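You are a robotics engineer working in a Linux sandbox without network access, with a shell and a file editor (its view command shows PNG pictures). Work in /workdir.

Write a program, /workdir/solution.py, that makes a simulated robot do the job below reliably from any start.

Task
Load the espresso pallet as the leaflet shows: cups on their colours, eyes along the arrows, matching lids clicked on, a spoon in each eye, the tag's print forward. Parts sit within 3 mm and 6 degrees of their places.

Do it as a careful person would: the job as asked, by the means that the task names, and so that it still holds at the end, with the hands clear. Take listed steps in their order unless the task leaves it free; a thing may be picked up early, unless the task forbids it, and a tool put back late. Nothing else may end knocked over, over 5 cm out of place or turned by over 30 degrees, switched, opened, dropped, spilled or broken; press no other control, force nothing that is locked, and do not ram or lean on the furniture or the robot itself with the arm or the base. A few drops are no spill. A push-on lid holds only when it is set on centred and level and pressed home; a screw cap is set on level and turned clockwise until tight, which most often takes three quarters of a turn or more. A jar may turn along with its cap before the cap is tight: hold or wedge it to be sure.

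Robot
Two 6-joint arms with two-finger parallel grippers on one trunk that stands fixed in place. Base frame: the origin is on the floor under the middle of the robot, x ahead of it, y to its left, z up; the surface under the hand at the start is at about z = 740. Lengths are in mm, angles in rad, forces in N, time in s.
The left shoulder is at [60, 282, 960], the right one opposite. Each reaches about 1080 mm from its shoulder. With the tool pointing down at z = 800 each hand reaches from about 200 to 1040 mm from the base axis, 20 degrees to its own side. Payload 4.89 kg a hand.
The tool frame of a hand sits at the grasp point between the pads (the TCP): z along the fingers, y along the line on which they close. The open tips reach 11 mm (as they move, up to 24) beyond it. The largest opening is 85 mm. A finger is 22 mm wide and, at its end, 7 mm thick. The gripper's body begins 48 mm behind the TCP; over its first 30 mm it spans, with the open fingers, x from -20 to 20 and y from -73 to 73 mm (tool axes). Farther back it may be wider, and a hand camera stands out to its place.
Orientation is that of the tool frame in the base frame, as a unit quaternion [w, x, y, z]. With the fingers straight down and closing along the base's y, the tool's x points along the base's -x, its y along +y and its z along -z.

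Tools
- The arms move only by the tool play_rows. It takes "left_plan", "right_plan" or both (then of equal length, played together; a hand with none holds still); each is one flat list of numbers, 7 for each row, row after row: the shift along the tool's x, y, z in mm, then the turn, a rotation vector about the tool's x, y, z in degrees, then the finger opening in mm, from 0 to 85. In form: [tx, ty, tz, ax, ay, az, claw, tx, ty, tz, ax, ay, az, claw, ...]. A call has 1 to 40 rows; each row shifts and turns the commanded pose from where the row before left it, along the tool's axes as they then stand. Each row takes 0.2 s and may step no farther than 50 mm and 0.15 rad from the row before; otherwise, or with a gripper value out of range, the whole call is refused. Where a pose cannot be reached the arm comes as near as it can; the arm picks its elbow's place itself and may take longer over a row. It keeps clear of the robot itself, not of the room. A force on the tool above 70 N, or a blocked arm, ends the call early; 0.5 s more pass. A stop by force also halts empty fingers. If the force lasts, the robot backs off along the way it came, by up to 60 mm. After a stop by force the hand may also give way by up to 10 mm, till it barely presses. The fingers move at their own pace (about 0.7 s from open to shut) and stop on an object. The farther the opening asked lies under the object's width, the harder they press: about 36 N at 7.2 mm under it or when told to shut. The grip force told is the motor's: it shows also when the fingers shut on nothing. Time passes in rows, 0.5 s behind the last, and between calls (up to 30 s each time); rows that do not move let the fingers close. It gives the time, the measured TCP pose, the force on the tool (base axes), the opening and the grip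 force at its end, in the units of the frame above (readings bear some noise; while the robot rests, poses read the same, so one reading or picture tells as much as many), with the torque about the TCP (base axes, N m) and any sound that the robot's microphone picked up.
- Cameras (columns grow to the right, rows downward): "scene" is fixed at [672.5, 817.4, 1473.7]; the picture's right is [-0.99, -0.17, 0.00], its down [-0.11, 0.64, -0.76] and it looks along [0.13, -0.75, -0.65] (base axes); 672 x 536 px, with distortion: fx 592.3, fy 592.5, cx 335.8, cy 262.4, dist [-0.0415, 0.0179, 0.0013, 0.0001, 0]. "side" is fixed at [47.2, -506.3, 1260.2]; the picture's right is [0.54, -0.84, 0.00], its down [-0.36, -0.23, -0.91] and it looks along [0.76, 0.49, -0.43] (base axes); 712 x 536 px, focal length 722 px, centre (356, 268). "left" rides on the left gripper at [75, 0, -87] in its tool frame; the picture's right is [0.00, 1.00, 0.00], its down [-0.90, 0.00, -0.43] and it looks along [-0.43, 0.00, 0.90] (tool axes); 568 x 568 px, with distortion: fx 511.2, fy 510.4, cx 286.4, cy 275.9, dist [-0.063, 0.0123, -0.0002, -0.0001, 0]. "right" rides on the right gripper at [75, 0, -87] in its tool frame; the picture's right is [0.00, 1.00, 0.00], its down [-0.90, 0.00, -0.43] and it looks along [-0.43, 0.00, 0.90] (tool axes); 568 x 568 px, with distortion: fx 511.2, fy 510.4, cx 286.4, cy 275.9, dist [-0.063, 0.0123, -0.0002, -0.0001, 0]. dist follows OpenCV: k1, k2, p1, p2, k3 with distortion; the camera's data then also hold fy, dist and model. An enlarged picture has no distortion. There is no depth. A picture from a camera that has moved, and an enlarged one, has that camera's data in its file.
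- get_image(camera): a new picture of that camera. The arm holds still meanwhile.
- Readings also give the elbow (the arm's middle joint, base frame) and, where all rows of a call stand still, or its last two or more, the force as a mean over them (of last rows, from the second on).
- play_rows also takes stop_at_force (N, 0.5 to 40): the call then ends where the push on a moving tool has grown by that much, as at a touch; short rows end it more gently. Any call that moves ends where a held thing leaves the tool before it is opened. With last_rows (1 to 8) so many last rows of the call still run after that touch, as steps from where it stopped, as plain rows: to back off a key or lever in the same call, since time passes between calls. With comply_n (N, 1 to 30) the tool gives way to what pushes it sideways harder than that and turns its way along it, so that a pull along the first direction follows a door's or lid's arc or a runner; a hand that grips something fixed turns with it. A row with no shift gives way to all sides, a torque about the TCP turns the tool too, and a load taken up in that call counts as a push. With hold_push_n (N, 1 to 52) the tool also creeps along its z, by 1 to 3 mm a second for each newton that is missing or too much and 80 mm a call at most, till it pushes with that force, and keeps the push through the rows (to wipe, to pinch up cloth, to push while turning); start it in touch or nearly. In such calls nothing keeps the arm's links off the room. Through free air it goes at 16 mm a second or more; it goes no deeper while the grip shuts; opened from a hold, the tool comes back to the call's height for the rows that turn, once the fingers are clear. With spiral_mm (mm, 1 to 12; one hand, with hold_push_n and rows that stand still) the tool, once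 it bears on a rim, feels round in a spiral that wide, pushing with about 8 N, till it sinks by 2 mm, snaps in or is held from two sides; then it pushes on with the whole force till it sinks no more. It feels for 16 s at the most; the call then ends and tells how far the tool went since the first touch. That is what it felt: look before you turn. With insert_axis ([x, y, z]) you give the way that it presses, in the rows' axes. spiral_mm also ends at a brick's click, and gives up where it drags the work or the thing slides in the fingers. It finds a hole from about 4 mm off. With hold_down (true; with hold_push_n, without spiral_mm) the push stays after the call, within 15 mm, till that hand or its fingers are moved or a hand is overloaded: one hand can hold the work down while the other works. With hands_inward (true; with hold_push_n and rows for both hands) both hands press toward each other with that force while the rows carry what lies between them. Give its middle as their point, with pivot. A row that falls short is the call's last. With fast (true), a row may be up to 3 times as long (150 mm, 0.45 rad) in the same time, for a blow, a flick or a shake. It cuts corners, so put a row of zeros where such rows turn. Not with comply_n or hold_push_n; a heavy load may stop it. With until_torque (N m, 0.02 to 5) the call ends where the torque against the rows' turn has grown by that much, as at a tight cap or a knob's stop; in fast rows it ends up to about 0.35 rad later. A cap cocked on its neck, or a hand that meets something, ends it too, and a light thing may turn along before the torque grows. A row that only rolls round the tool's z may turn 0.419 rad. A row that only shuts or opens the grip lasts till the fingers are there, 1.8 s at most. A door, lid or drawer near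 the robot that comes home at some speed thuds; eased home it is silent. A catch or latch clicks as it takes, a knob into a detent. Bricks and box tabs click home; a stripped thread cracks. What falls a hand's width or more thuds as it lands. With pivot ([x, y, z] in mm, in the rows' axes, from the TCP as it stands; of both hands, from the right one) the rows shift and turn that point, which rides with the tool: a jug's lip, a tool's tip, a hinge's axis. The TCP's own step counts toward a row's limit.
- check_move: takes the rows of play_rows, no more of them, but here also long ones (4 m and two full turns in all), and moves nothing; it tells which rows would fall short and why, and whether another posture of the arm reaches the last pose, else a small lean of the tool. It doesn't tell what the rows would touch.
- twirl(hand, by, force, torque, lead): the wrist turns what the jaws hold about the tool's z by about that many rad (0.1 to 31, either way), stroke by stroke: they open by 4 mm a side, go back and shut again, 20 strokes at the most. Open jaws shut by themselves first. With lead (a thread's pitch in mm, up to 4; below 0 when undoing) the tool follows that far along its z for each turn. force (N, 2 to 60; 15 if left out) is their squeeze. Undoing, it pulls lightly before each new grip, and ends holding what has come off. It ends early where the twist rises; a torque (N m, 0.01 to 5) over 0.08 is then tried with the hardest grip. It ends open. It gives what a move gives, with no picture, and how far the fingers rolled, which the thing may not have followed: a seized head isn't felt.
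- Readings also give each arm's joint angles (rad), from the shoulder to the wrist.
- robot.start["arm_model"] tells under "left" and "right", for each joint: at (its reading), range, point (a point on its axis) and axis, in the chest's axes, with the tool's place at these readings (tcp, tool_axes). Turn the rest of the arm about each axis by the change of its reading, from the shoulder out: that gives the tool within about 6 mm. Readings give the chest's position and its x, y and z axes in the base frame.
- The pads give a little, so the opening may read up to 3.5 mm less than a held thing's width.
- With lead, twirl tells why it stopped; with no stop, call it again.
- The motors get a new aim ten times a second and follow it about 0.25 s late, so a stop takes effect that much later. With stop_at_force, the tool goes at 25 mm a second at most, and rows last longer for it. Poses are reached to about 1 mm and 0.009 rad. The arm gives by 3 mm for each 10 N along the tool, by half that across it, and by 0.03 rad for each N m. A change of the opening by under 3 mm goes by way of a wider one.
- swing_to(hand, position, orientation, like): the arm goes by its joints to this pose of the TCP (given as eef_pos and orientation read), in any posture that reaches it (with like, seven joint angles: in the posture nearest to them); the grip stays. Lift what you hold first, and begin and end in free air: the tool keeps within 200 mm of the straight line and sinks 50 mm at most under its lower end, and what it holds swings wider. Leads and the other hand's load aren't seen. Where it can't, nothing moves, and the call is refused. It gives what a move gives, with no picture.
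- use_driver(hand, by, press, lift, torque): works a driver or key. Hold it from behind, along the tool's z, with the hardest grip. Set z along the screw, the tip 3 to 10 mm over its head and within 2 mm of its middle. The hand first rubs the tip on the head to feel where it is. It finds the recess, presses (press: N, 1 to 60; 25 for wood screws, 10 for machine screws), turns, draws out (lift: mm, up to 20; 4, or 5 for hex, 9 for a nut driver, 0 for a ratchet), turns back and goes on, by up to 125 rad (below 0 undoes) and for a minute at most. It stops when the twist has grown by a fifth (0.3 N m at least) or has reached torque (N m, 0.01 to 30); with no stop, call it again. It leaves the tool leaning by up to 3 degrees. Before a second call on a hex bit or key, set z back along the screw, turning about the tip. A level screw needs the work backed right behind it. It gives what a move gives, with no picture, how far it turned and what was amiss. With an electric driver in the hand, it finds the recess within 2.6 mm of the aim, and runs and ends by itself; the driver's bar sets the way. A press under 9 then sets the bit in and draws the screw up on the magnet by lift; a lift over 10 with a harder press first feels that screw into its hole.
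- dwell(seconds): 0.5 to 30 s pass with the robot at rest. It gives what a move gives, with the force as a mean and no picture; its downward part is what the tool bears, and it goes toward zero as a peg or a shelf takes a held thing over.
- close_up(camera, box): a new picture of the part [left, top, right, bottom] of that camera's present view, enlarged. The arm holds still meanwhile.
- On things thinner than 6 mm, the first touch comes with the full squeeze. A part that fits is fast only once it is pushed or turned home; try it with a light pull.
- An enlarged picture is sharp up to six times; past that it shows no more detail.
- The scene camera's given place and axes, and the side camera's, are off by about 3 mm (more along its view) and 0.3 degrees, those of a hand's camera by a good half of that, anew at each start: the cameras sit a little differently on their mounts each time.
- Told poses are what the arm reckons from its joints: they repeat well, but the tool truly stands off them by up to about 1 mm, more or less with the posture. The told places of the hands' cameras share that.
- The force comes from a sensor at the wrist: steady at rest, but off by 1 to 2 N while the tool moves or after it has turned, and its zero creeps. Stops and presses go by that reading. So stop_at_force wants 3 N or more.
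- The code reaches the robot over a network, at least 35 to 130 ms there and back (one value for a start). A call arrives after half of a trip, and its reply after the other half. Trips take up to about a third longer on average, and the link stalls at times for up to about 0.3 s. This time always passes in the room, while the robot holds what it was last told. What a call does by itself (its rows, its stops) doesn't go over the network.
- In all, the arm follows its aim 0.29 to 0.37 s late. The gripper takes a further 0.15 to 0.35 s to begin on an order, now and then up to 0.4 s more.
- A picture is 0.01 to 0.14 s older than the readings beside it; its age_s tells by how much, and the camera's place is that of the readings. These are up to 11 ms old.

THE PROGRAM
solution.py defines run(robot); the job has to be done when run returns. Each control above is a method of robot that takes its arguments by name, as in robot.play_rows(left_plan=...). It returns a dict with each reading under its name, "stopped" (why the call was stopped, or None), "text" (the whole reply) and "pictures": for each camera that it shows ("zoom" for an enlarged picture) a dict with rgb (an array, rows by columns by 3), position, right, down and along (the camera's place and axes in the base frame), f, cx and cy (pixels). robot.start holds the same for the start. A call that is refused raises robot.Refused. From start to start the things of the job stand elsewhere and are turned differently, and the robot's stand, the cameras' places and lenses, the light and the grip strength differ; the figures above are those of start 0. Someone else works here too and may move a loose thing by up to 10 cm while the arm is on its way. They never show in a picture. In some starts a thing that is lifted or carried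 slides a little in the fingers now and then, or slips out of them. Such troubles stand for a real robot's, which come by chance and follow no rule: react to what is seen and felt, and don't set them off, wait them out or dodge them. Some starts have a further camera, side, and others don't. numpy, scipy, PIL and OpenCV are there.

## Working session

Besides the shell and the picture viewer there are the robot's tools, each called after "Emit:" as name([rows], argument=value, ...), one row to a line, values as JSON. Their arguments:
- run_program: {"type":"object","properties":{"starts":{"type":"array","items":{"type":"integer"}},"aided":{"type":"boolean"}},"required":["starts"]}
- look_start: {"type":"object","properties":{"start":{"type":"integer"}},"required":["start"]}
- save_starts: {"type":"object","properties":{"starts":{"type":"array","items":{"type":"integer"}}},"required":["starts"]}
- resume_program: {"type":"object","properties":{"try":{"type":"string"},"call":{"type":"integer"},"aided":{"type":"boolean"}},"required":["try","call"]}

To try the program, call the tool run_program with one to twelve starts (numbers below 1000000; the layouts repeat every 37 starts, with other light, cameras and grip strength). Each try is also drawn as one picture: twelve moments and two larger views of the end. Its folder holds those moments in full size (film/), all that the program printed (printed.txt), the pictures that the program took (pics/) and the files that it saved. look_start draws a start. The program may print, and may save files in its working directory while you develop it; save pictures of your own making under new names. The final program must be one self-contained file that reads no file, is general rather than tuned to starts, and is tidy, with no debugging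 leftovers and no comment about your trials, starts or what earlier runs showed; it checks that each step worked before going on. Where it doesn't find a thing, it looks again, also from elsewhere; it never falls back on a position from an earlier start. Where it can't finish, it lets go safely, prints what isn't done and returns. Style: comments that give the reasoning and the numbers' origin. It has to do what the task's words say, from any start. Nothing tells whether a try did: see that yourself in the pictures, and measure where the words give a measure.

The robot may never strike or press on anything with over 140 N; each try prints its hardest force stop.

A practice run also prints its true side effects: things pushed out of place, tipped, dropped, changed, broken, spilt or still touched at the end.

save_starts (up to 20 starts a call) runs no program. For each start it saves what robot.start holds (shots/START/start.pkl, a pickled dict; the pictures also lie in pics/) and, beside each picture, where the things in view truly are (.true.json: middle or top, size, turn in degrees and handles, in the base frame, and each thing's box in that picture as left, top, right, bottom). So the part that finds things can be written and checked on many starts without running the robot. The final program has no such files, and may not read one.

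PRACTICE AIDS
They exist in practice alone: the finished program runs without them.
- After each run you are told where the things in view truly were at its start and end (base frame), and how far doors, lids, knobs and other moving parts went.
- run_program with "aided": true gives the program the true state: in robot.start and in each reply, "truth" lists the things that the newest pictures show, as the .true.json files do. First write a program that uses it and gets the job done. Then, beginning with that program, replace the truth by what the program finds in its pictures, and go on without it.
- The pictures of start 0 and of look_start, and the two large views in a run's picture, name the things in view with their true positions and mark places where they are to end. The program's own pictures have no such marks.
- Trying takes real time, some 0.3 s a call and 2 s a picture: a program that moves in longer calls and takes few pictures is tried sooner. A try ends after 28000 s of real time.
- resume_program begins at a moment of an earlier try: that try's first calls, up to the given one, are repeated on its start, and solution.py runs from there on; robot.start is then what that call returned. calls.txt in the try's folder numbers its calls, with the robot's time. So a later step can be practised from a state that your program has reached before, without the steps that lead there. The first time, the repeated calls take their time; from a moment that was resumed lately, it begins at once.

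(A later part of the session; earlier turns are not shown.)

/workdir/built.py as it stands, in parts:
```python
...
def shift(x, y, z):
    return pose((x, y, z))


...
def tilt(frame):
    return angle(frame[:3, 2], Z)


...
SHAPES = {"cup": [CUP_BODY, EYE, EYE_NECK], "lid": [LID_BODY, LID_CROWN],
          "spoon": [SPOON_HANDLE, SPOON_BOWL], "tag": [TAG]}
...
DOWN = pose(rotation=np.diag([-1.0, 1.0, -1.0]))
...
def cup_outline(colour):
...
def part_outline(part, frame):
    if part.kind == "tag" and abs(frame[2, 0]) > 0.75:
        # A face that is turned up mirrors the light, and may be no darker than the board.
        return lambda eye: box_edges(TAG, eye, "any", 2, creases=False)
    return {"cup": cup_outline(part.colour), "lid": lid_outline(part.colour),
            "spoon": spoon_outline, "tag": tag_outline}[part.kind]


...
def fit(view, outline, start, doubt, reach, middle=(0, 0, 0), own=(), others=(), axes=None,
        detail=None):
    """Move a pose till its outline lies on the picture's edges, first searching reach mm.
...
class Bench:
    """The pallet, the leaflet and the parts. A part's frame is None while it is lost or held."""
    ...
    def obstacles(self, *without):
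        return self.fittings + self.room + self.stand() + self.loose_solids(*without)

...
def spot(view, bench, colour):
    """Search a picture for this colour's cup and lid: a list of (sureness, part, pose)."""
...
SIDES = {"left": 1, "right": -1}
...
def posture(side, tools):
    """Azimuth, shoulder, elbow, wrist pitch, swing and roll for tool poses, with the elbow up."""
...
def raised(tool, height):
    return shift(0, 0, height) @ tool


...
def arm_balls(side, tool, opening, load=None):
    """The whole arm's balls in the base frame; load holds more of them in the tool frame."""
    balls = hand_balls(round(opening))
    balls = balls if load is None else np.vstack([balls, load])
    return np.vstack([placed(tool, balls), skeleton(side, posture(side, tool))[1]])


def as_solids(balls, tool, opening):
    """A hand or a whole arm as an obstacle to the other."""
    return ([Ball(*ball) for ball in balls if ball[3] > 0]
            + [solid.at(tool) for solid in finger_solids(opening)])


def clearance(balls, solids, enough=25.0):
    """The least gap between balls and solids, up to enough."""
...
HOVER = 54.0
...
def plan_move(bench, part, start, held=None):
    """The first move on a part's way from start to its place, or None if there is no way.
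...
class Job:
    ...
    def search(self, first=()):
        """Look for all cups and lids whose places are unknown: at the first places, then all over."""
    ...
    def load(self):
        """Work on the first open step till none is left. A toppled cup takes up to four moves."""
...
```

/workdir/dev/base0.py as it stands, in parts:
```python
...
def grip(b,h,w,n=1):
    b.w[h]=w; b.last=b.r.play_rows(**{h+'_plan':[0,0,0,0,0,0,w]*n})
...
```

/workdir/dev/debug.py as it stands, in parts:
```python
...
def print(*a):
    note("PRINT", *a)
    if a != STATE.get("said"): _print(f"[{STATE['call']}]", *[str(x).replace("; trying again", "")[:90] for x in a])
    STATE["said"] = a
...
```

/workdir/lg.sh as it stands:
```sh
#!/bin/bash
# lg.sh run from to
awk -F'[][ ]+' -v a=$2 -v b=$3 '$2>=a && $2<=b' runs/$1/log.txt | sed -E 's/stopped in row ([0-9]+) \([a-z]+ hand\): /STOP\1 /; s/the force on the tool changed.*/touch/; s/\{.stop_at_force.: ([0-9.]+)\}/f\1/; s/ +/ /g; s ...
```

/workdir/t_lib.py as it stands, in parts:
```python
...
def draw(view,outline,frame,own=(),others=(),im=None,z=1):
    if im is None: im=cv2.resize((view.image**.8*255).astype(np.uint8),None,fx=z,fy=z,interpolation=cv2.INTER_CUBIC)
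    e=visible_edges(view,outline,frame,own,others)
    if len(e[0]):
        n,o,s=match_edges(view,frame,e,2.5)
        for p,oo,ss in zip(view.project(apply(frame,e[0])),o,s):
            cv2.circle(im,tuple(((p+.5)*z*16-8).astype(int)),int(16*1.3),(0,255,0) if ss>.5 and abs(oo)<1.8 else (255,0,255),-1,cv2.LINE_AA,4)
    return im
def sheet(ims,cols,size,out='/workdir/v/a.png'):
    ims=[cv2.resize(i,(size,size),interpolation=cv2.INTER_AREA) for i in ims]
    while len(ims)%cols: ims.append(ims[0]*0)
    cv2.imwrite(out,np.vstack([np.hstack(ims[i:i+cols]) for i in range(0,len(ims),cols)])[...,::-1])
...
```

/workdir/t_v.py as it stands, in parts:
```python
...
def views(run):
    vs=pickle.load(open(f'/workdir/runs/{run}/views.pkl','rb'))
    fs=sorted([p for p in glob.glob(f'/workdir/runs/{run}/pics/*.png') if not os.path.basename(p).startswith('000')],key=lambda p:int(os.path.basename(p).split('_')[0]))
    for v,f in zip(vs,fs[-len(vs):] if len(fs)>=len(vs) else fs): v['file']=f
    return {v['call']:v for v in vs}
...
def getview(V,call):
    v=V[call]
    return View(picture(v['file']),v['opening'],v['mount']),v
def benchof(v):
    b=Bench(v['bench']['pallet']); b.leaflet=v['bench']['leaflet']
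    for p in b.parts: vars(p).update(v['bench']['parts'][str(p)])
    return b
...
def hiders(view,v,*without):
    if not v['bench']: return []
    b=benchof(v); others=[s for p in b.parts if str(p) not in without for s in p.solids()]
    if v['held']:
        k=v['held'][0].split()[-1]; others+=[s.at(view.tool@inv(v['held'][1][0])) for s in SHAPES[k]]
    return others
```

View /workdir/v/a.png

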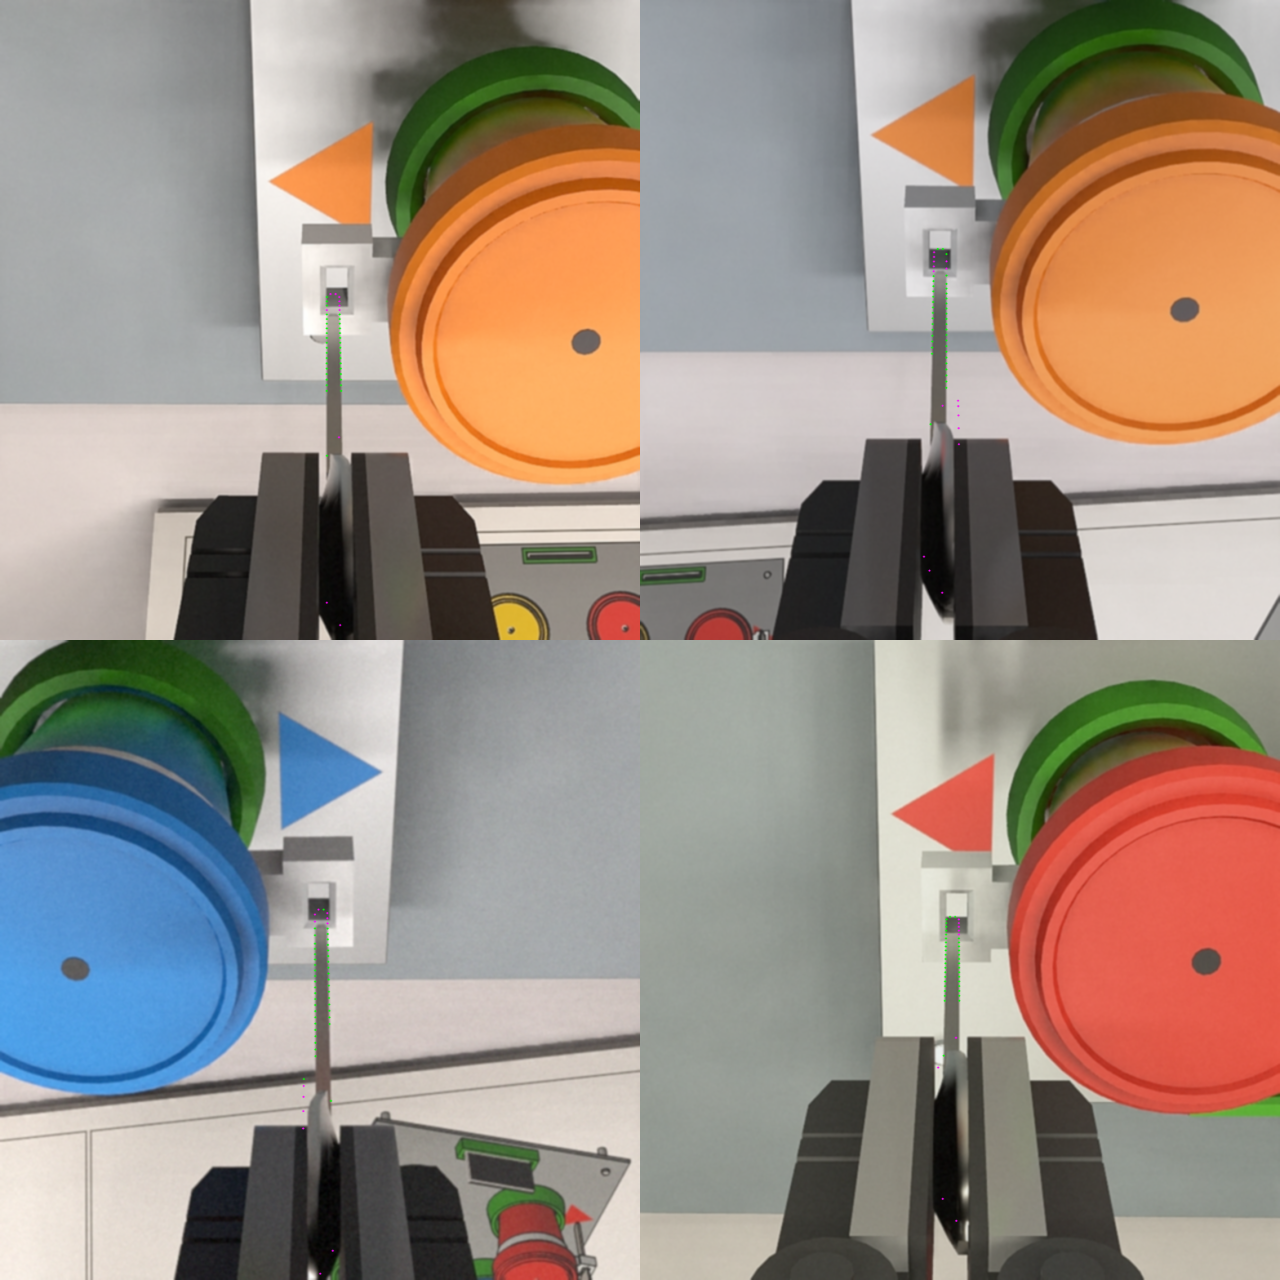

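```bash
cd /workdir && export OMP_NUM_THREADS=1 OPENBLAS_NUM_THREADS=1 && python - <<'E'
import re,glob,numpy as np
for f in sorted(glob.glob('runs/0[12]0_*/log.txt')):
    for l in open(f):
        m=re.search(r'hold (.*) moved \[([^\]]*)\] \[([^\]]*)\] share ([0-9.]+).*err \[([^\]]*)\]',l)
        if m:
            a,b,e=(np.array(m.group(k).split(),float) for k in (2,3,5))
            if np.linalg.norm(a)>2.6 or np.linalg.norm(b)>4 or abs(e[2])>1.8: print(f[5:16],re.sub(' +',' ',l.strip()))
E
grep -h "track .* spoon True.*misfit $" runs/020*/log.txt | sed -E 's/ +/ /g; s/\[ /[/g; s/.*True (\[[^]]*\]).*share ([0-9.]+) \| err (\[[^]]*\]).*/\2 \3/' | tr '\n' ';'
```

```text
010_start37 [ 43 96.8] hold orange cup moved [-0.7 -0.1 1.1] [ -85.3 0.6 -107.1] share 0.82 | err [ 3.9 15. 0.5] yaw 118.6 trueT 1
010_start37 [ 45 107.0] hold orange cup moved [-0.3 0. -0.3] [ 86.2 -0.9 107.7] share 0.81 | err [-2.3 1.1 -0. ] yaw -19.0 trueT 0
010_start37 [ 47 110.3] hold orange cup moved [-0.1 -0.1 0.8] [ -84.8 0.8 -106.9] share 0.88 | err [ 4.2 14.2 0.2] yaw 117.3 trueT 1
010_start37 [ 49 121.1] hold orange cup moved [ 0.1 0.1 -0.8] [ 85.8 -0.7 108.1] share 0.79 | err [-3.1 1.7 0.4] yaw -21.1 trueT 0
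010_start37 [ 52 125.8] hold orange cup moved [-0.1 -0.1 0.9] [-68.2 0.6 -85.7] share 0.80 | err [ 5.8 10.7 0.1] yaw 88.4 trueT 1
010_start37 [ 54 137.2] hold orange cup moved [ 0.1 0.1 -0.8] [67.3 -0.7 84.5] share 0.79 | err [-2.1 1.4 0.4] yaw -19.1 trueT 0
010_start37 [ 56 140.7] hold orange cup moved [-0. -0.1 0.7] [ -84.3 0.7 -106. ] share 0.84 | err [ 3.7 14.5 -0.6] yaw 116.2 trueT 1
010_start37 [ 58 150.5] hold orange cup moved [ 0.1 0.1 -0.7] [ 84.1 -0.6 105.6] share 0.80 | err [-2.8 1.8 0.2] yaw -19.1 trueT 0
010_start37 [ 61 154.9] hold orange cup moved [ 0. -0.1 0.7] [-72. 0.7 -90.3] share 0.85 | err [ 5.8 11.6 -0.1] yaw 96.2 trueT 1
010_start37 [ 63 164.1] hold orange cup moved [-0. 0.1 -0.7] [72.9 -0.6 91.5] share 0.73 | err [-2.8 0.3 -0.2] yaw -20.1 trueT 0
010_start37 [ 65 167.2] hold orange cup moved [-0.1 -0.1 0.8] [-68.4 0.5 -86.1] share 0.86 | err [ 5.7 10.9 0.3] yaw 90.0 trueT 1
010_start37 [ 67 177.3] hold orange cup moved [ 0.2 0.2 -0.9] [67.3 -0.5 84.5] share 0.79 | err [-2.4 1.9 0.7] yaw -18.9 trueT 0
010_start37 [ 70 182.1] hold orange cup moved [-0.1 -0.1 0.6] [ -84.6 0.5 -106.5] share 0.90 | err [ 4.1 14.4 -0.2] yaw 117.0 trueT 0
010_start37 [ 72 192.6] hold orange cup moved [ 0.1 0.1 -0.5] [ 84. -0.5 105.7] share 0.78 | err [-2.5 1.4 0.7] yaw -17.1 trueT 0
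010_start37 [ 74 196.0] hold orange cup moved [-0.1 -0. 0.8] [-72.5 0.5 -91. ] share 0.85 | err [ 6.8 11.7 0.3] yaw 99.1 trueT 1
010_start37 [ 76 205.3] hold orange cup moved [ 0.1 0. -0.8] [72.9 -0.5 91.5] share 0.77 | err [-2.4 0.7 -0. ] yaw -18.2 trueT 0
010_start37 [ 79 209.4] hold orange cup moved [-0. -0. 0.7] [ -85.9 0.4 -107.6] share 0.84 | err [ 4.5 14.8 0.1] yaw 119.7 trueT 1
010_start37 [ 81 219.5] hold orange cup moved [ 0.1 0.1 -0.8] [ 86.1 -0.4 107.9] share 0.80 | err [-2.7 1.4 0.1] yaw -18.8 trueT 0
010_start37 [ 83 222.8] hold orange cup moved [-0. -0.1 0.6] [-71.2 0.4 -89.6] share 0.88 | err [ 5.8 11.5 0.3] yaw 96.2 trueT 0
010_start37 [ 85 232.3] hold orange cup moved [ 0. 0.1 -0.5] [70.9 -0.4 89.3] share 0.75 | err [-2.7 0.3 0.7] yaw -17.9 trueT 0
010_start37 [ 88 236.5] hold orange cup moved [ 0. -0. 0.7] [ -85.6 0.4 -107.1] share 0.83 | err [ 3.7 14.7 -0.1] yaw 118.9 trueT 1
010_start37 [ 90 246.5] hold orange cup moved [ 0. 0. -0.8] [ 86.2 -0.4 107.8] share 0.80 | err [-1.8 1.6 0.3] yaw -19.0 trueT 0
010_start37 [ 92 249.9] hold orange cup moved [ 0.1 -0.1 0.7] [ -82.3 0.4 -102.8] share 0.82 | err [ 4.6 14.4 -0.1] yaw 112.5 trueT 1
010_start37 [ 94 260.0] hold orange cup moved [-0. 0. -0.6] [ 82.5 -0.4 103.1] share 0.80 | err [-2.2 1.7 0.3] yaw -19.2 trueT 0
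010_start37 [ 97 264.4] hold orange cup moved [-0. -0.1 0.7] [-71.6 0.4 -89.7] share 0.88 | err [ 5.6 11.1 0.5] yaw 95.6 trueT 1
010_start37 [ 99 274.4] hold orange cup moved [ 0. 0.1 -0.6] [71.1 -0.3 89.1] share 0.73 | err [-2.7 -0.2 0.8] yaw -18.0 trueT 0
010_start37 [101 277.3] hold orange cup moved [ 0. -0.1 0.7] [ -84.3 0.3 -105.5] share 0.82 | err [ 4.3 14. 0.1] yaw 116.7 trueT 1
010_start37 [103 287.7] hold orange cup moved [ 0.1 0. -0.8] [ 84.3 -0.3 105.4] share 0.78 | err [-2.9 2. -0. ] yaw -18.0 trueT 0
010_start37 [261 565.0] hold tag moved [ 0.9 0.1 -1.1] [-0.2 -5.4 0. ] share 0.98 | err [-0.8 0.4 0.1] yaw -0.3 trueT 1
010_start37 [263 566.4] hold tag moved [-1. -0. 3.4] [-0.5 6. -0.5] share 0.96 | err [-0.3 0.2 -3.7] yaw 0.2 trueT 5
010_start37 [270 573.7] hold tag moved [ 0.9 0. -3.3] [ 0.1 -5.8 0.3] share 1.00 | err [-0.4 0.1 -0.1] yaw -0.4 trueT 1
010_start38 [263 492.9] hold tag moved [ 0.1 -0.1 -0.7] [ 0.2 -5.8 0.1] share 1.00 | err [-0.8 -0.3 0.2] yaw 0.4 trueT 1
010_start44 [241 450.2] hold tag moved [1.6 0.2 0.7] [ 0. 8.3 -0. ] share 0.66 | err [-1.5 -0.4 1.1] yaw -0.2 trueT 0
010_start44 [247 456.9] hold tag moved [ 2. -0.1 -0.4] [0.1 7.1 0. ] share 0.63 | err [-3.4 0.4 1.1] yaw -0.2 trueT 8
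010_start45 [ 82 173.8] hold orange cup moved [ 0.5 0.2 -0.7] [-1.3 -0.5 -6. ] share 0.84 | err [-0.5 -1.2 0.3] yaw 0.2 trueT 1
010_start54 [ 82 158.2] hold orange lid moved [-1.5 0.1 0.7] [-0. -4.6 0. ] share 0.80 | err [0.6 1. 0.7] yaw -82.5 trueT 0
010_start54 [176 332.6] hold blue spoon moved [-0. -0. 0.] [ 0. 0.2 -0. ] share 0.87 | err [-0.1 0.1 -2.8] yaw 0.4 trueT 0
010_start54 [178 333.9] hold blue spoon moved [-0.1 0.1 -0. ] [ 0.2 -0.3 0. ] share 0.80 | err [ 0.2 0.2 -3.3] yaw -0.2 trueT 0
010_start54 [249 451.7] hold tag moved [-1.7 0. -1.2] [ 0.1 -5. -0.6] share 0.91 | err [-0.5 -0.3 0.3] yaw 0.0 trueT 1
010_start54 [251 453.1] hold tag moved [0.8 0.2 1.1] [-0.4 6.1 -0.5] share 0.93 | err [-1.8 0.3 -0.7] yaw 0.6 trueT 5
020_start79 [193 419.0] hold red lid moved [-1.1 -0. 0.8] [ 0.2 -4.6 -0.1] share 0.77 | err [0.7 1.2 1. ] yaw 48.6 trueT 0
020_start87 [138 258.3] hold red lid moved [ 0. 0. -6.4] [ 0.1 0.2 -0. ] share 0.96 | err [ 0.4 -0.3 0.1] yaw -70.5 trueT 0
020_start87 [149 271.3] hold red lid moved [ 0.1 0. -7.2] [-0.1 0.1 0. ] share 1.00 | err [ 0.3 -0.9 1. ] yaw -67.6 trueT 0
020_start92 [ 76 181.4] hold blue lid moved [-1.4 0.1 1.3] [-0.5 -5.5 0.3] share 0.73 | err [ 1.5 4.1 -0.5] yaw 100.4 trueT 1
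020_start94 [275 549.4] hold red spoon moved [-0.2 0.2 0. ] [-0.1 -0.2 -0. ] share 0.96 | err [0.2 0.1 2.6] yaw -0.7 trueT 0
020_start94 [277 550.8] hold red spoon moved [ 0.1 0.1 -0. ] [-0.1 0.4 0. ] share 0.83 | err [-0.6 -0.3 2. ] yaw -0.2 trueT 1
020_start95 [178 355.9] hold blue spoon moved [1. 0.1 0.1] [ 0.3 0.5 -0. ] share 0.91 | err [0.9 0.3 2.3] yaw -0.1 trueT 1
020_start95 [180 357.3] hold blue spoon moved [-0.3 0. -0. ] [-0.1 -0.6 0. ] share 0.85 | err [ 0.1 -0.3 2.7] yaw 0.4 trueT 0
0.84 [-0.1 -0.3 0. ];0.88 [-0.1 -0.8 0.1];0.88 [0.6 0.2 -0.1];0.94 [0.9 0.3 -0. ];0.85 [-0.5 -0.5 -0. ];0.91 [-0.3 -0.8 0. ];0.82 [-2.2 -0.6 -0.1];0.82 [-1.3 -0.5 0. ];0.79 [0.1 -0.6 -0. ];0.85 [-0.7 1.3 0.7];0.78 [-1.6 1.1 0.7];0.78 [1.1 -0.8 0. ];0.86 [0.3 -0.9 -0. ];0.92 [0.3 -0.6 -0. ];0.92 [-0.4 -0.9 0. ];0.85 [-0.4 -0.8 -0. ];0.86 [-0.2 -0.9 -0. ];0.79 [0. -0.9 0. ];0.95 [-0. -0.5 0.1];0.95 [-0.4 -0.3 0.1];0.90 [0.2 0.1 0. ];0.95 [0.1 -0.1 0. ];0.82 [0.7 -1.4 -0. ];0.83 [0.6 -1.7 0. ];0.88 [0.1 -1. -0.1];0.83 [0. -1.1 -0. ];0.92 [0.9 -0.3 0. ];0.97 [0.9 -0.2 0. ];0.95 [0.9 -0.2 -0. ];0.90 [0.7 -0. 0. ];0.58 [1.3 3.5 -0.9];0.37 [0.1 -0.8 1.4];0.83 [1.3 0.5 0.3];0.75 [1. 0.8 0.2];0.91 [-0.9 -0. -0. ];0.91 [-0.6 -0. -0. ];0.83 [-2.3 0.2 -0.1];0.80 [-2.1 0.2 -0. ];0.91 [-0.1 -0.5 0. ];0.93 [0.3 -0.4 0.1];0.84 [1.2 0.1 0. ];0.80 [-0.3 -0.8 -0.1];0.75 [1.2 0.1 0.7];0.76 [0.3 0.5 0.5];0.84 [0.1 -1.4 0.1];0.82 [-0.3 -0.9 -0. ];0.76 [0.4 -0.5 0. ];0.91 [0.7 -0.3 -0. ];0.84 [-0.7 -0.6 -0. ];0.80 [-0.2 -0.6 -0. ];0.87 [0.8 -0.8 0. ];0.82 [-0.3 -0.6 0. ];0.90 [-0.2 -0.7 0. ];0.91 [-0.1 0.1 -0.1];0.96 [0.2 0.1 -0. ];
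```

```bash
cd /workdir && ./lg.sh 020_start87 119 158 | uniq | cut -c1-150; echo; ./lg.sh 020_start92 69 90 | cut -c1-150
```

```text
[119 232.6] r 18 c76.0 -> [842.9 -361.6 815.1] Tq [3. -21. 0.] w 76.3 F [-1.7 -0.6 1. ] 
[120 232.6] track red lid True [843. -360.6 740. ] h0.0 T0.0 share 1.00 | err [-1. -0.6 0. ] yaw -72.0 trueT 0 misfit 
[120 232.6] PRINT red lid: it lies otherwise than it seemed; trying again
[121 234.2] r 3 c76.0 -> [842.4 -361.7 854.8] Tq [2. -22. -4.] w 76.3 F [-1.8 -0.4 1.1] 
[121 234.2] PLAN red lid right final [780.8 58.1 822. ] h90.3 T0.0 lean 0/0 cost 0
[122 235.7] r 3 c76.0 -> [842.3 -360.8 814.8] Tq [2. -13. -2.] w 76.3 F [-1.1 -0.4 1.1] 
[123 235.7] track red lid True [843.3 -360.6 740. ] h0.0 T0.0 share 1.00 | err [-0.7 -0.6 0. ] yaw -72.0 trueT 0 misfit 
[124 236.9] r 1 c76.0 -> [843.4 -360.2 800.2] Tq [-12. -16. -3.] w 76.3 F [-1.4 0.5 0.9] 
[125 239.8] r 11 c76.0 f6 -> [843.4 -361.3 761.3] Tq [8. 10. 1.] w 76.3 F [0.8 -0.5 0. ] 
[125 239.8] lowered: off [0.1 -0.7 0.8] lag before [-0.6 0.2 -0.1]
[126 241.7] r 1 c0.0 -> [843.4 -361.3 761.2] Tq [8. 4. 1.] w 60.5 F [0.4 -0.6 0. ] 
[127 243.0] r 3 c0.0 -> [843.3 -361.2 815.1] Tq [8. -6. -1.] w 60.5 F [-0.3 -0.5 -0.8] 
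[128 246.8] r 15 c0.0 -> [779.6 58.1 887.2] Tq [25. -49. -1.] w 60.5 F [-3.6 -2.2 3.4] 
[129 246.8] hold red lid moved [0.3 0.1 0. ] [-0.3 -0.1 -0. ] share 0.95 | err [0. -0.5 0.6] yaw -71.5 trueT 1
[129 246.8] goal red lid shift [0.2 0.5 0. ] turn -0.0 share 0.58 | err [0. -0.4 -0. ] yaw 0.3 trueT 0
[130 247.9] r 1 c0.0 -> [781.8 58.4 860.9] Tq [20. -48. 0.] w 60.5 F [-3.6 -1.7 3.1] 
[131 250.6] r 10 c0.0 f3 -> [781.2 58.5 844. ] Tq [2. 2. -1.] w 60.5 F [0.2 -0.2 0. ] 
[131 250.6] lowered: off [-0.2 -0.2 -0.5] lag before [-0.9 -0.2 1. ]
[132 251.8] r 2 c0.0 -> [781.4 58.6 843.5] Tq [2. 2. 0.] w 60.5 F [-0.5 -0.6 5.2] 
[133 252.9] r 2 c0.0 -> [781.5 58.6 843.2] Tq [1. 0. 0.] w 60.5 F [0.4 0.2 10. ] 
[134 254.0] r 2 c0.0 -> [781.7 58.8 840.7] Tq [-7. 8. 1.] w 60.5 F [0.4 0.6 11.9] 
[135 255.1] r 2 c0.0 -> [781.8 58.9 836.9] Tq [-2. 1. 2.] w 60.5 F [-0.1 0.3 11.5] 
[136 257.0] r 6 c0.0 -> [780. 58.1 887.1] Tq [8. 3. -2.] w 60.5 F [0.2 -0.5 -0.6] 
[136 257.0] PRINT red lid: it didn't click; trying again
[137 258.3] r 2 c0.0 -> [780. 58.2 887.3] Tq [3. -2. -2.] w 60.5 F [-0.1 -0.2 -0.5] 
[138 258.3] hold red lid moved [0. 0. -6.4] [0.1 0.2 -0. ] share 0.96 | err [0.4 -0.3 0.1] yaw -70.5 trueT 0
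[138 258.3] goal red lid shift [0. 0.6 0. ] turn 0.0 share 0.64 | err [-0.2 -0.3 -0. ] yaw 1.3 trueT 0
[138 258.3] PRINT red lid: it sits otherwise in the hand than it seemed; trying again
[139 260.0] r 3 c0.0 -> [779.7 57.7 880.9] Tq [-1. -9. -1.] w 60.5 F [-0.7 0.1 0.6] 
[140 260.0] hold red lid moved [0.1 0. -0.1] [0. 0.1 -0. ] share 0.96 | err [0.3 -1.1 1. ] yaw -70.7 trueT 0
[140 260.0] goal red lid shift [0.1 0.3 0. ] turn -0.0 share 0.64 | err [-0.1 -0.6 -0. ] yaw 1.3 trueT 0
[141 261.0] r 1 c0.0 -> [781. 58.8 854.7] Tq [4. -4. -2.] w 60.5 F [-0.3 -0.5 0.5] 
[142 263.7] r 10 c0.0 f3 -> [781.6 58. 837.5] Tq [2. 3. 1.] w 60.5 F [0.1 -0.1 0.4] 
[142 263.7] lowered: off [0.3 -0.6 -0.6] lag before [-1.7 -0.2 1.3]
[143 264.8] r 2 c0.0 -> [781.7 58.1 837.3] Tq [-3. 4. 0.] w 60.5 F [-0.7 -0.1 5. ] 
[144 265.9] r 2 c0.0 -> [782.2 58.5 836.6] Tq [-4. 6. 0.] w 60.5 F [-1. -0.2 10.1] 
[145 267.0] r 2 c0.0 -> [782.1 58. 834.1] Tq [-4. 3. 2.] w 60.1 F [0.4 0.5 11.3] 
[146 268.1] r 2 c0.0 -> [782.3 58.4 829.9] Tq [-9. 5. 3.] w 60.1 F [0.1 0.9 10.3] 
[147 270.0] r 6 c0.0 -> [779.8 57.8 881.5] Tq [-7. 8. 0.] w 59.5 F [0.6 0.5 -0.3] 
[147 270.0] PRINT red lid: it didn't click; trying again
[148 271.3] r 2 c0.0 -> [779.8 57.9 881.5] Tq [-7. 4. 0.] w 59.5 F [0.2 0.5 -0.6] 
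[149 271.3] hold red lid moved [0.1 0. -7.2] [-0.1 0.1 0. ] share 1.00 | err [0.3 -0.9 1. ] yaw -67.6 trueT 0
[149 271.3] goal red lid shift [0.5 0.2 0. ] turn -0.0 share 0.67 | err [0.3 0.3 -0. ] yaw 2.3 trueT 0
[150 272.4] r 1 c0.0 -> [782.3 57.9 847.7] Tq [-4. 3. 0.] w 59.5 F [0.2 0.3 -0.5] 
[151 275.1] r 10 c0.0 f3 -> [781.5 58.9 830.4] Tq [1. -5. 0.] w 59.5 F [-0.1 -0.1 0.8] 
[151 275.1] lowered: off [-0.3 0.4 -0.5] lag before [-0.9 -0.9 2.2]
[152 276.2] r 2 c0.0 -> [781.6 59. 830.1] Tq [-2. 1. 0.] w 59.5 F [-0.1 -0.5 5. ] 
[153 277.4] r 2 c0.0 -> [781.8 58.8 829.7] Tq [3. -2. 0.] w 59.5 F [-0.1 0. 10.6] 
[154 278.5] r 2 c0.0 -> [781.7 58.9 826.2] Tq [2. 6. 0.] w 59.2 F [0.6 0.1 10.6] 
[155 279.6] r 2 c0.0 -> [781.9 58.7 825.1] Tq [-2. -1. -1.] w 59.2 F [-0.3 0. 13.9] HEARD snap
[156 280.5] r 1 c0.0 -> [781. 58.3 826.7] Tq [-3. -4. -1.] w 59.2 F [0.5 0.9 -0.4] 
[157 281.8] r 1 c76.0 -> [781.1 58.3 826.8] Tq [-3. -1. -1.] w 76.3 F [0. 0.3 -0.2] 
[158 283.3] r 4 c76.0 -> [781.4 58.1 880.7] Tq [-2. 1. -1.] w 76.3 F [0.1 0.3 -0.3] 

[69 170.4] r 20 c76.0 -> [914.3 -173. 826. ] Tq [7. -6. 5.] w 76.4 F [-0.8 -0.7 0.2] 
[70 170.4] track blue lid True [920.3 -170.5 748. ] h0.0 T0.0 share 0.99 | err [0.3 1.5 0. ] yaw 101.0 trueT 0 misfit 
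[71 171.6] r 1 c76.0 -> [915.2 -171.8 810.9] Tq [2. -13. 1.] w 76.4 F [-1.3 -0.3 -0.3] 
[72 174.6] r 11 c76.0 f6 -> [915.7 -171.9 771.6] Tq [-3. 12. 1.] w 76.4 F [1. 0.3 0. ] 
[72 174.6] lowered: off [0. -0.1 0.1] lag before [-0. -0.3 -0. ]
[73 176.6] r 1 c0.0 -> [915.7 -172. 771.5] Tq [-2. 4. 0.] w 60.4 F [0.6 0.2 -0.5] 
[74 178.0] r 3 c0.0 -> [916. -172.1 825.7] Tq [1. 11. 0.] w 60.4 F [1. -0.1 -0.2] 
[75 181.4] r 13 c0.0 -> [867.4 157.6 890.2] Tq [13. 8. 6.] w 60.4 F [0.5 -1. 0.2] 
[76 181.4] hold blue lid moved [-1.4 0.1 1.3] [-0.5 -5.5 0.3] share 0.73 | err [1.5 4.1 -0.5] yaw 100.4 trueT 1
[76 181.4] goal blue lid shift [0.3 1.1 0. ] turn 0.0 share 0.88 | err [-0.5 2. -0. ] yaw -0.3 trueT 0
[77 182.6] r 1 c0.0 -> [866.9 158.1 863.7] Tq [3. 8. 4.] w 60.4 F [0.5 -0.1 -0.1] 
[78 184.4] r 10 c0.0 f3 -> [867.5 159.1 855.3] Tq [-3. 14. 3.] w 60.4 F [0.9 0.1 0.8] STOP6 touch
[78 184.4] lowered: off [0.4 0.6 6.9] lag before [0.1 -0.4 0. ]
[79 185.6] r 2 c0.0 -> [867.6 159.2 852.3] Tq [1. 16. 6.] w 60.4 F [1. -0.3 0.6] 
[80 186.8] r 2 c0.0 -> [867.5 159.4 848.5] Tq [-4. 8. 2.] w 60.4 F [0.8 0.4 -0.3] 
[81 187.9] r 2 c0.0 -> [868. 159.4 846.9] Tq [-8. -2. -2.] w 60.4 F [0.6 0.7 3.8] 
[82 189.1] r 2 c0.0 -> [867.9 159.6 846.1] Tq [-12. 6. -3.] w 60.4 F [-0.8 0.6 7.9] 
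[83 190.3] r 2 c0.0 -> [867.8 159.3 845.7] Tq [-14. 1. -4.] w 60.4 F [-0.1 0.2 12.2] 
[84 191.4] r 2 c0.0 -> [868.1 159.3 844.7] Tq [3. 0. -4.] w 60.4 F [-2.3 0.7 15.9] HEARD snap
[85 192.4] r 1 c0.0 -> [867.4 159.3 844.8] Tq [-8. 0. -2.] w 60.4 F [1. 0.6 1.8] 
[86 194.0] r 1 c76.0 -> [867.5 159.3 844.8] Tq [-1. 5. 1.] w 76.0 F [0.1 -0.2 1. ] 
[87 195.5] r 4 c76.0 -> [867.6 159.4 898.8] Tq [-8. 6. -2.] w 76.0 F [0.5 0.5 0.2] 
[88 196.9] r 1 c70.0 -> [867.6 159.4 898.8] Tq [-7. 9. -1.] w 69.9 F [0.7 0.5 0.3] 
[89 196.9] track blue lid True [869.8 160.8 821.3] h30.7 T0.2 share 0.93 | err [-0.2 1.8 -0.7] yaw 101.7 trueT 0 misfit [0.9 0.2]
[89 196.9] INSPECT blue lid [0. 0.2] ok
[89 196.9] LOAD orange lid
[89 196.9] PLAN orange lid left final [869.6 71.1 822. ] h14.8 T0.0 lean 8/8 cost 0
[90 202.7] r 22 c70.0 -> [347.9 -284.8 1043.7] Tq [-8. 6. 0.] w 69.9 F [0.7 0.6 0.9] 
```

```bash
cd /workdir && export OMP_NUM_THREADS=1 OPENBLAS_NUM_THREADS=1 && cat > t_r.py <<'E'
from t_v import *
st=[s for s in pickle.load(open('runs/020_start93/states.pkl','rb')) if s['call']==36][0]
b=benchof(dict(bench=st)); p=b.cups['orange']
m=plan_move(b,p,p.frame); side=SIDES[m.hand]
t=raised(p.frame@m.grip.tool,HOVER); print(m.hand,t,posture(side,t))
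orest=shift(350,-290*side,1040)@DOWN
other=as_solids(arm_balls(-side,orest,85),orest,85)
print(clearance(arm_balls(side,t,72),other),clearance(arm_balls(side,t,72),b.obstacles()),posture(-side,orest))
for x,y,z in ((350,290,1040),(300,350,1040),(300,400,1040),(280,420,1040)):
    orest=shift(x,-y*side,z)@DOWN
    print(x,y,clearance(arm_balls(side,t,72),as_solids(arm_balls(-side,orest,85),orest,85),200),posture(-side,orest),clearance(arm_balls(-1,shift(x,-y,z)@DOWN,85),Bench(shift(815,115,768)).room,200))
E
python t_r.py
```

```text
right [[ -0.72   0.28   0.64 577.39]
 [  0.1    0.95  -0.3  165.41]
 [ -0.69  -0.15  -0.71 827.07]
 [  0.     0.     0.     1.  ]] [ 0.89  0.91  1.34 -0.24  2.32  1.02]
6.689241127847296 23.594020662646177 [ 0.01 -0.49  2.2  -0.    1.57  0.01]
350 290 6.689241127847296 [ 0.01 -0.49  2.2  -0.    1.57  0.01] 65.39642811745841
300 350 69.683967736221 [ 0.28 -0.72  2.29 -0.    1.57  0.28] 37.10697540455226
300 400 91.51244437771311 [ 0.51 -0.76  2.29 -0.    1.57  0.51] 19.39867987538014
280 420 117.07908021432456 [ 0.65 -0.84  2.31 -0.    1.57  0.65] 22.633635620984933
```

```bash
cd /workdir && export OMP_NUM_THREADS=1 OPENBLAS_NUM_THREADS=1 && cat > t_s.py <<'E'
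from t_v import *
ims=[]
V=views('020_start79')
for c in (75,82,84,86,94,96):
    view,v=getview(V,c); b=benchof(v)
    im=(view.image**.8*255).astype(np.uint8)
    if c==75:
        cup=b.cups['blue']; oth=hiders(view,v,'blue cup')+b.fittings
        print(fit(view,cup_outline('blue'),cup.frame,[1.5,1.5,0,0,0,0],3,own=SHAPES['cup'],others=oth)[1:])
        im=draw(view,cup_outline('blue'),cup.frame,SHAPES['cup'],oth)
    else:
        b.cups['blue'].frame=None
        for sure,p,f in spot(view,b,'blue'):
            print(c,p,round(sure,2),f[:3,3],tilt(f)); im=draw(view,part_outline(p,f),f,SHAPES[p.kind][:1],im=im)
    ims.append(im)
sheet(ims,3,480)
E
python t_s.py; ./lg.sh 020_start79 112 135 | grep -v "^\[[0-9 .]*\] [lr] [0-9]* c"
```

```text
(0.0, 0)
82 blue lid 0.98 [885.7  363.53 748.  ] 0.0
82 blue cup 0.49 [972.75 158.93 768.  ] 2.4148365394514667e-06
84 blue lid 0.89 [886.84 363.31 748.  ] 1.2074182697257333e-06
84 blue cup 0.49 [974.52 157.31 768.  ] 2.2588727439225506e-06
86 blue lid 1.0 [886.48 363.31 748.  ] 0.0
94 blue cup 0.55 [878.72 344.54 764.71] 62.54220348412361
94 blue cup 0.52 [972.77 158.74 768.  ] 3.4150945850063763e-06
96 blue lid 1.0 [886.12 363.76 748.  ] 0.0
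[112 266.4] track blue cup False None share 0.60 misfit 
[112 266.4] PRINT blue cup: it isn't to be seen; trying again
[114 270.4] searched; missing []
[116 275.4] track blue cup True [971.9 159.2 768. ] h90.2 T0.0 eye share 0.88 | err [0.9 0.2 0. ] yaw 0.2 trueT 0 misfit [0.8 0.1]
[116 275.4] LOAD blue lid
[116 275.4] PLAN blue lid left final [971.9 159.2 822. ] h-29.8 T0.0 lean 16/16 cost 0
[118 279.7] track blue lid True [886. 364.2 748. ] h-0.0 T0.0 share 1.00 | err [1. 0.2 0. ] yaw 157.0 trueT 0 misfit 
[120 283.9] lowered: off [-0. 0.6 0.1] lag before [1.6 -1.8 2.1]
[124 290.5] hold blue lid moved [0.2 0.1 -1.4] [0.9 -0.3 -0.2] share 0.87 | err [0.9 -0.6 1.2] yaw 156.1 trueT 1
[124 290.5] goal blue lid shift [-0. 0.2 0. ] turn 0.0 share 0.80 | err [0.9 0.4 0. ] yaw 0.2 trueT 0
[126 294.4] lowered: off [0.6 -0.7 -0.4] lag before [1.4 -0.7 2.7]
[134 303.1] track blue lid True [971.8 159.9 822. ] h-29.8 T0.2 share 0.99 | err [0.8 -0.1 -0. ] yaw 155.2 trueT 0 misfit [0.7 0.2]
[134 303.1] INSPECT blue lid [0.1 0.2] ok
[134 303.1] LOAD orange lid
[134 303.1] PLAN orange lid left final [971.8 68.8 822. ] h15.5 T0.0 lean 24/24 cost 0
```

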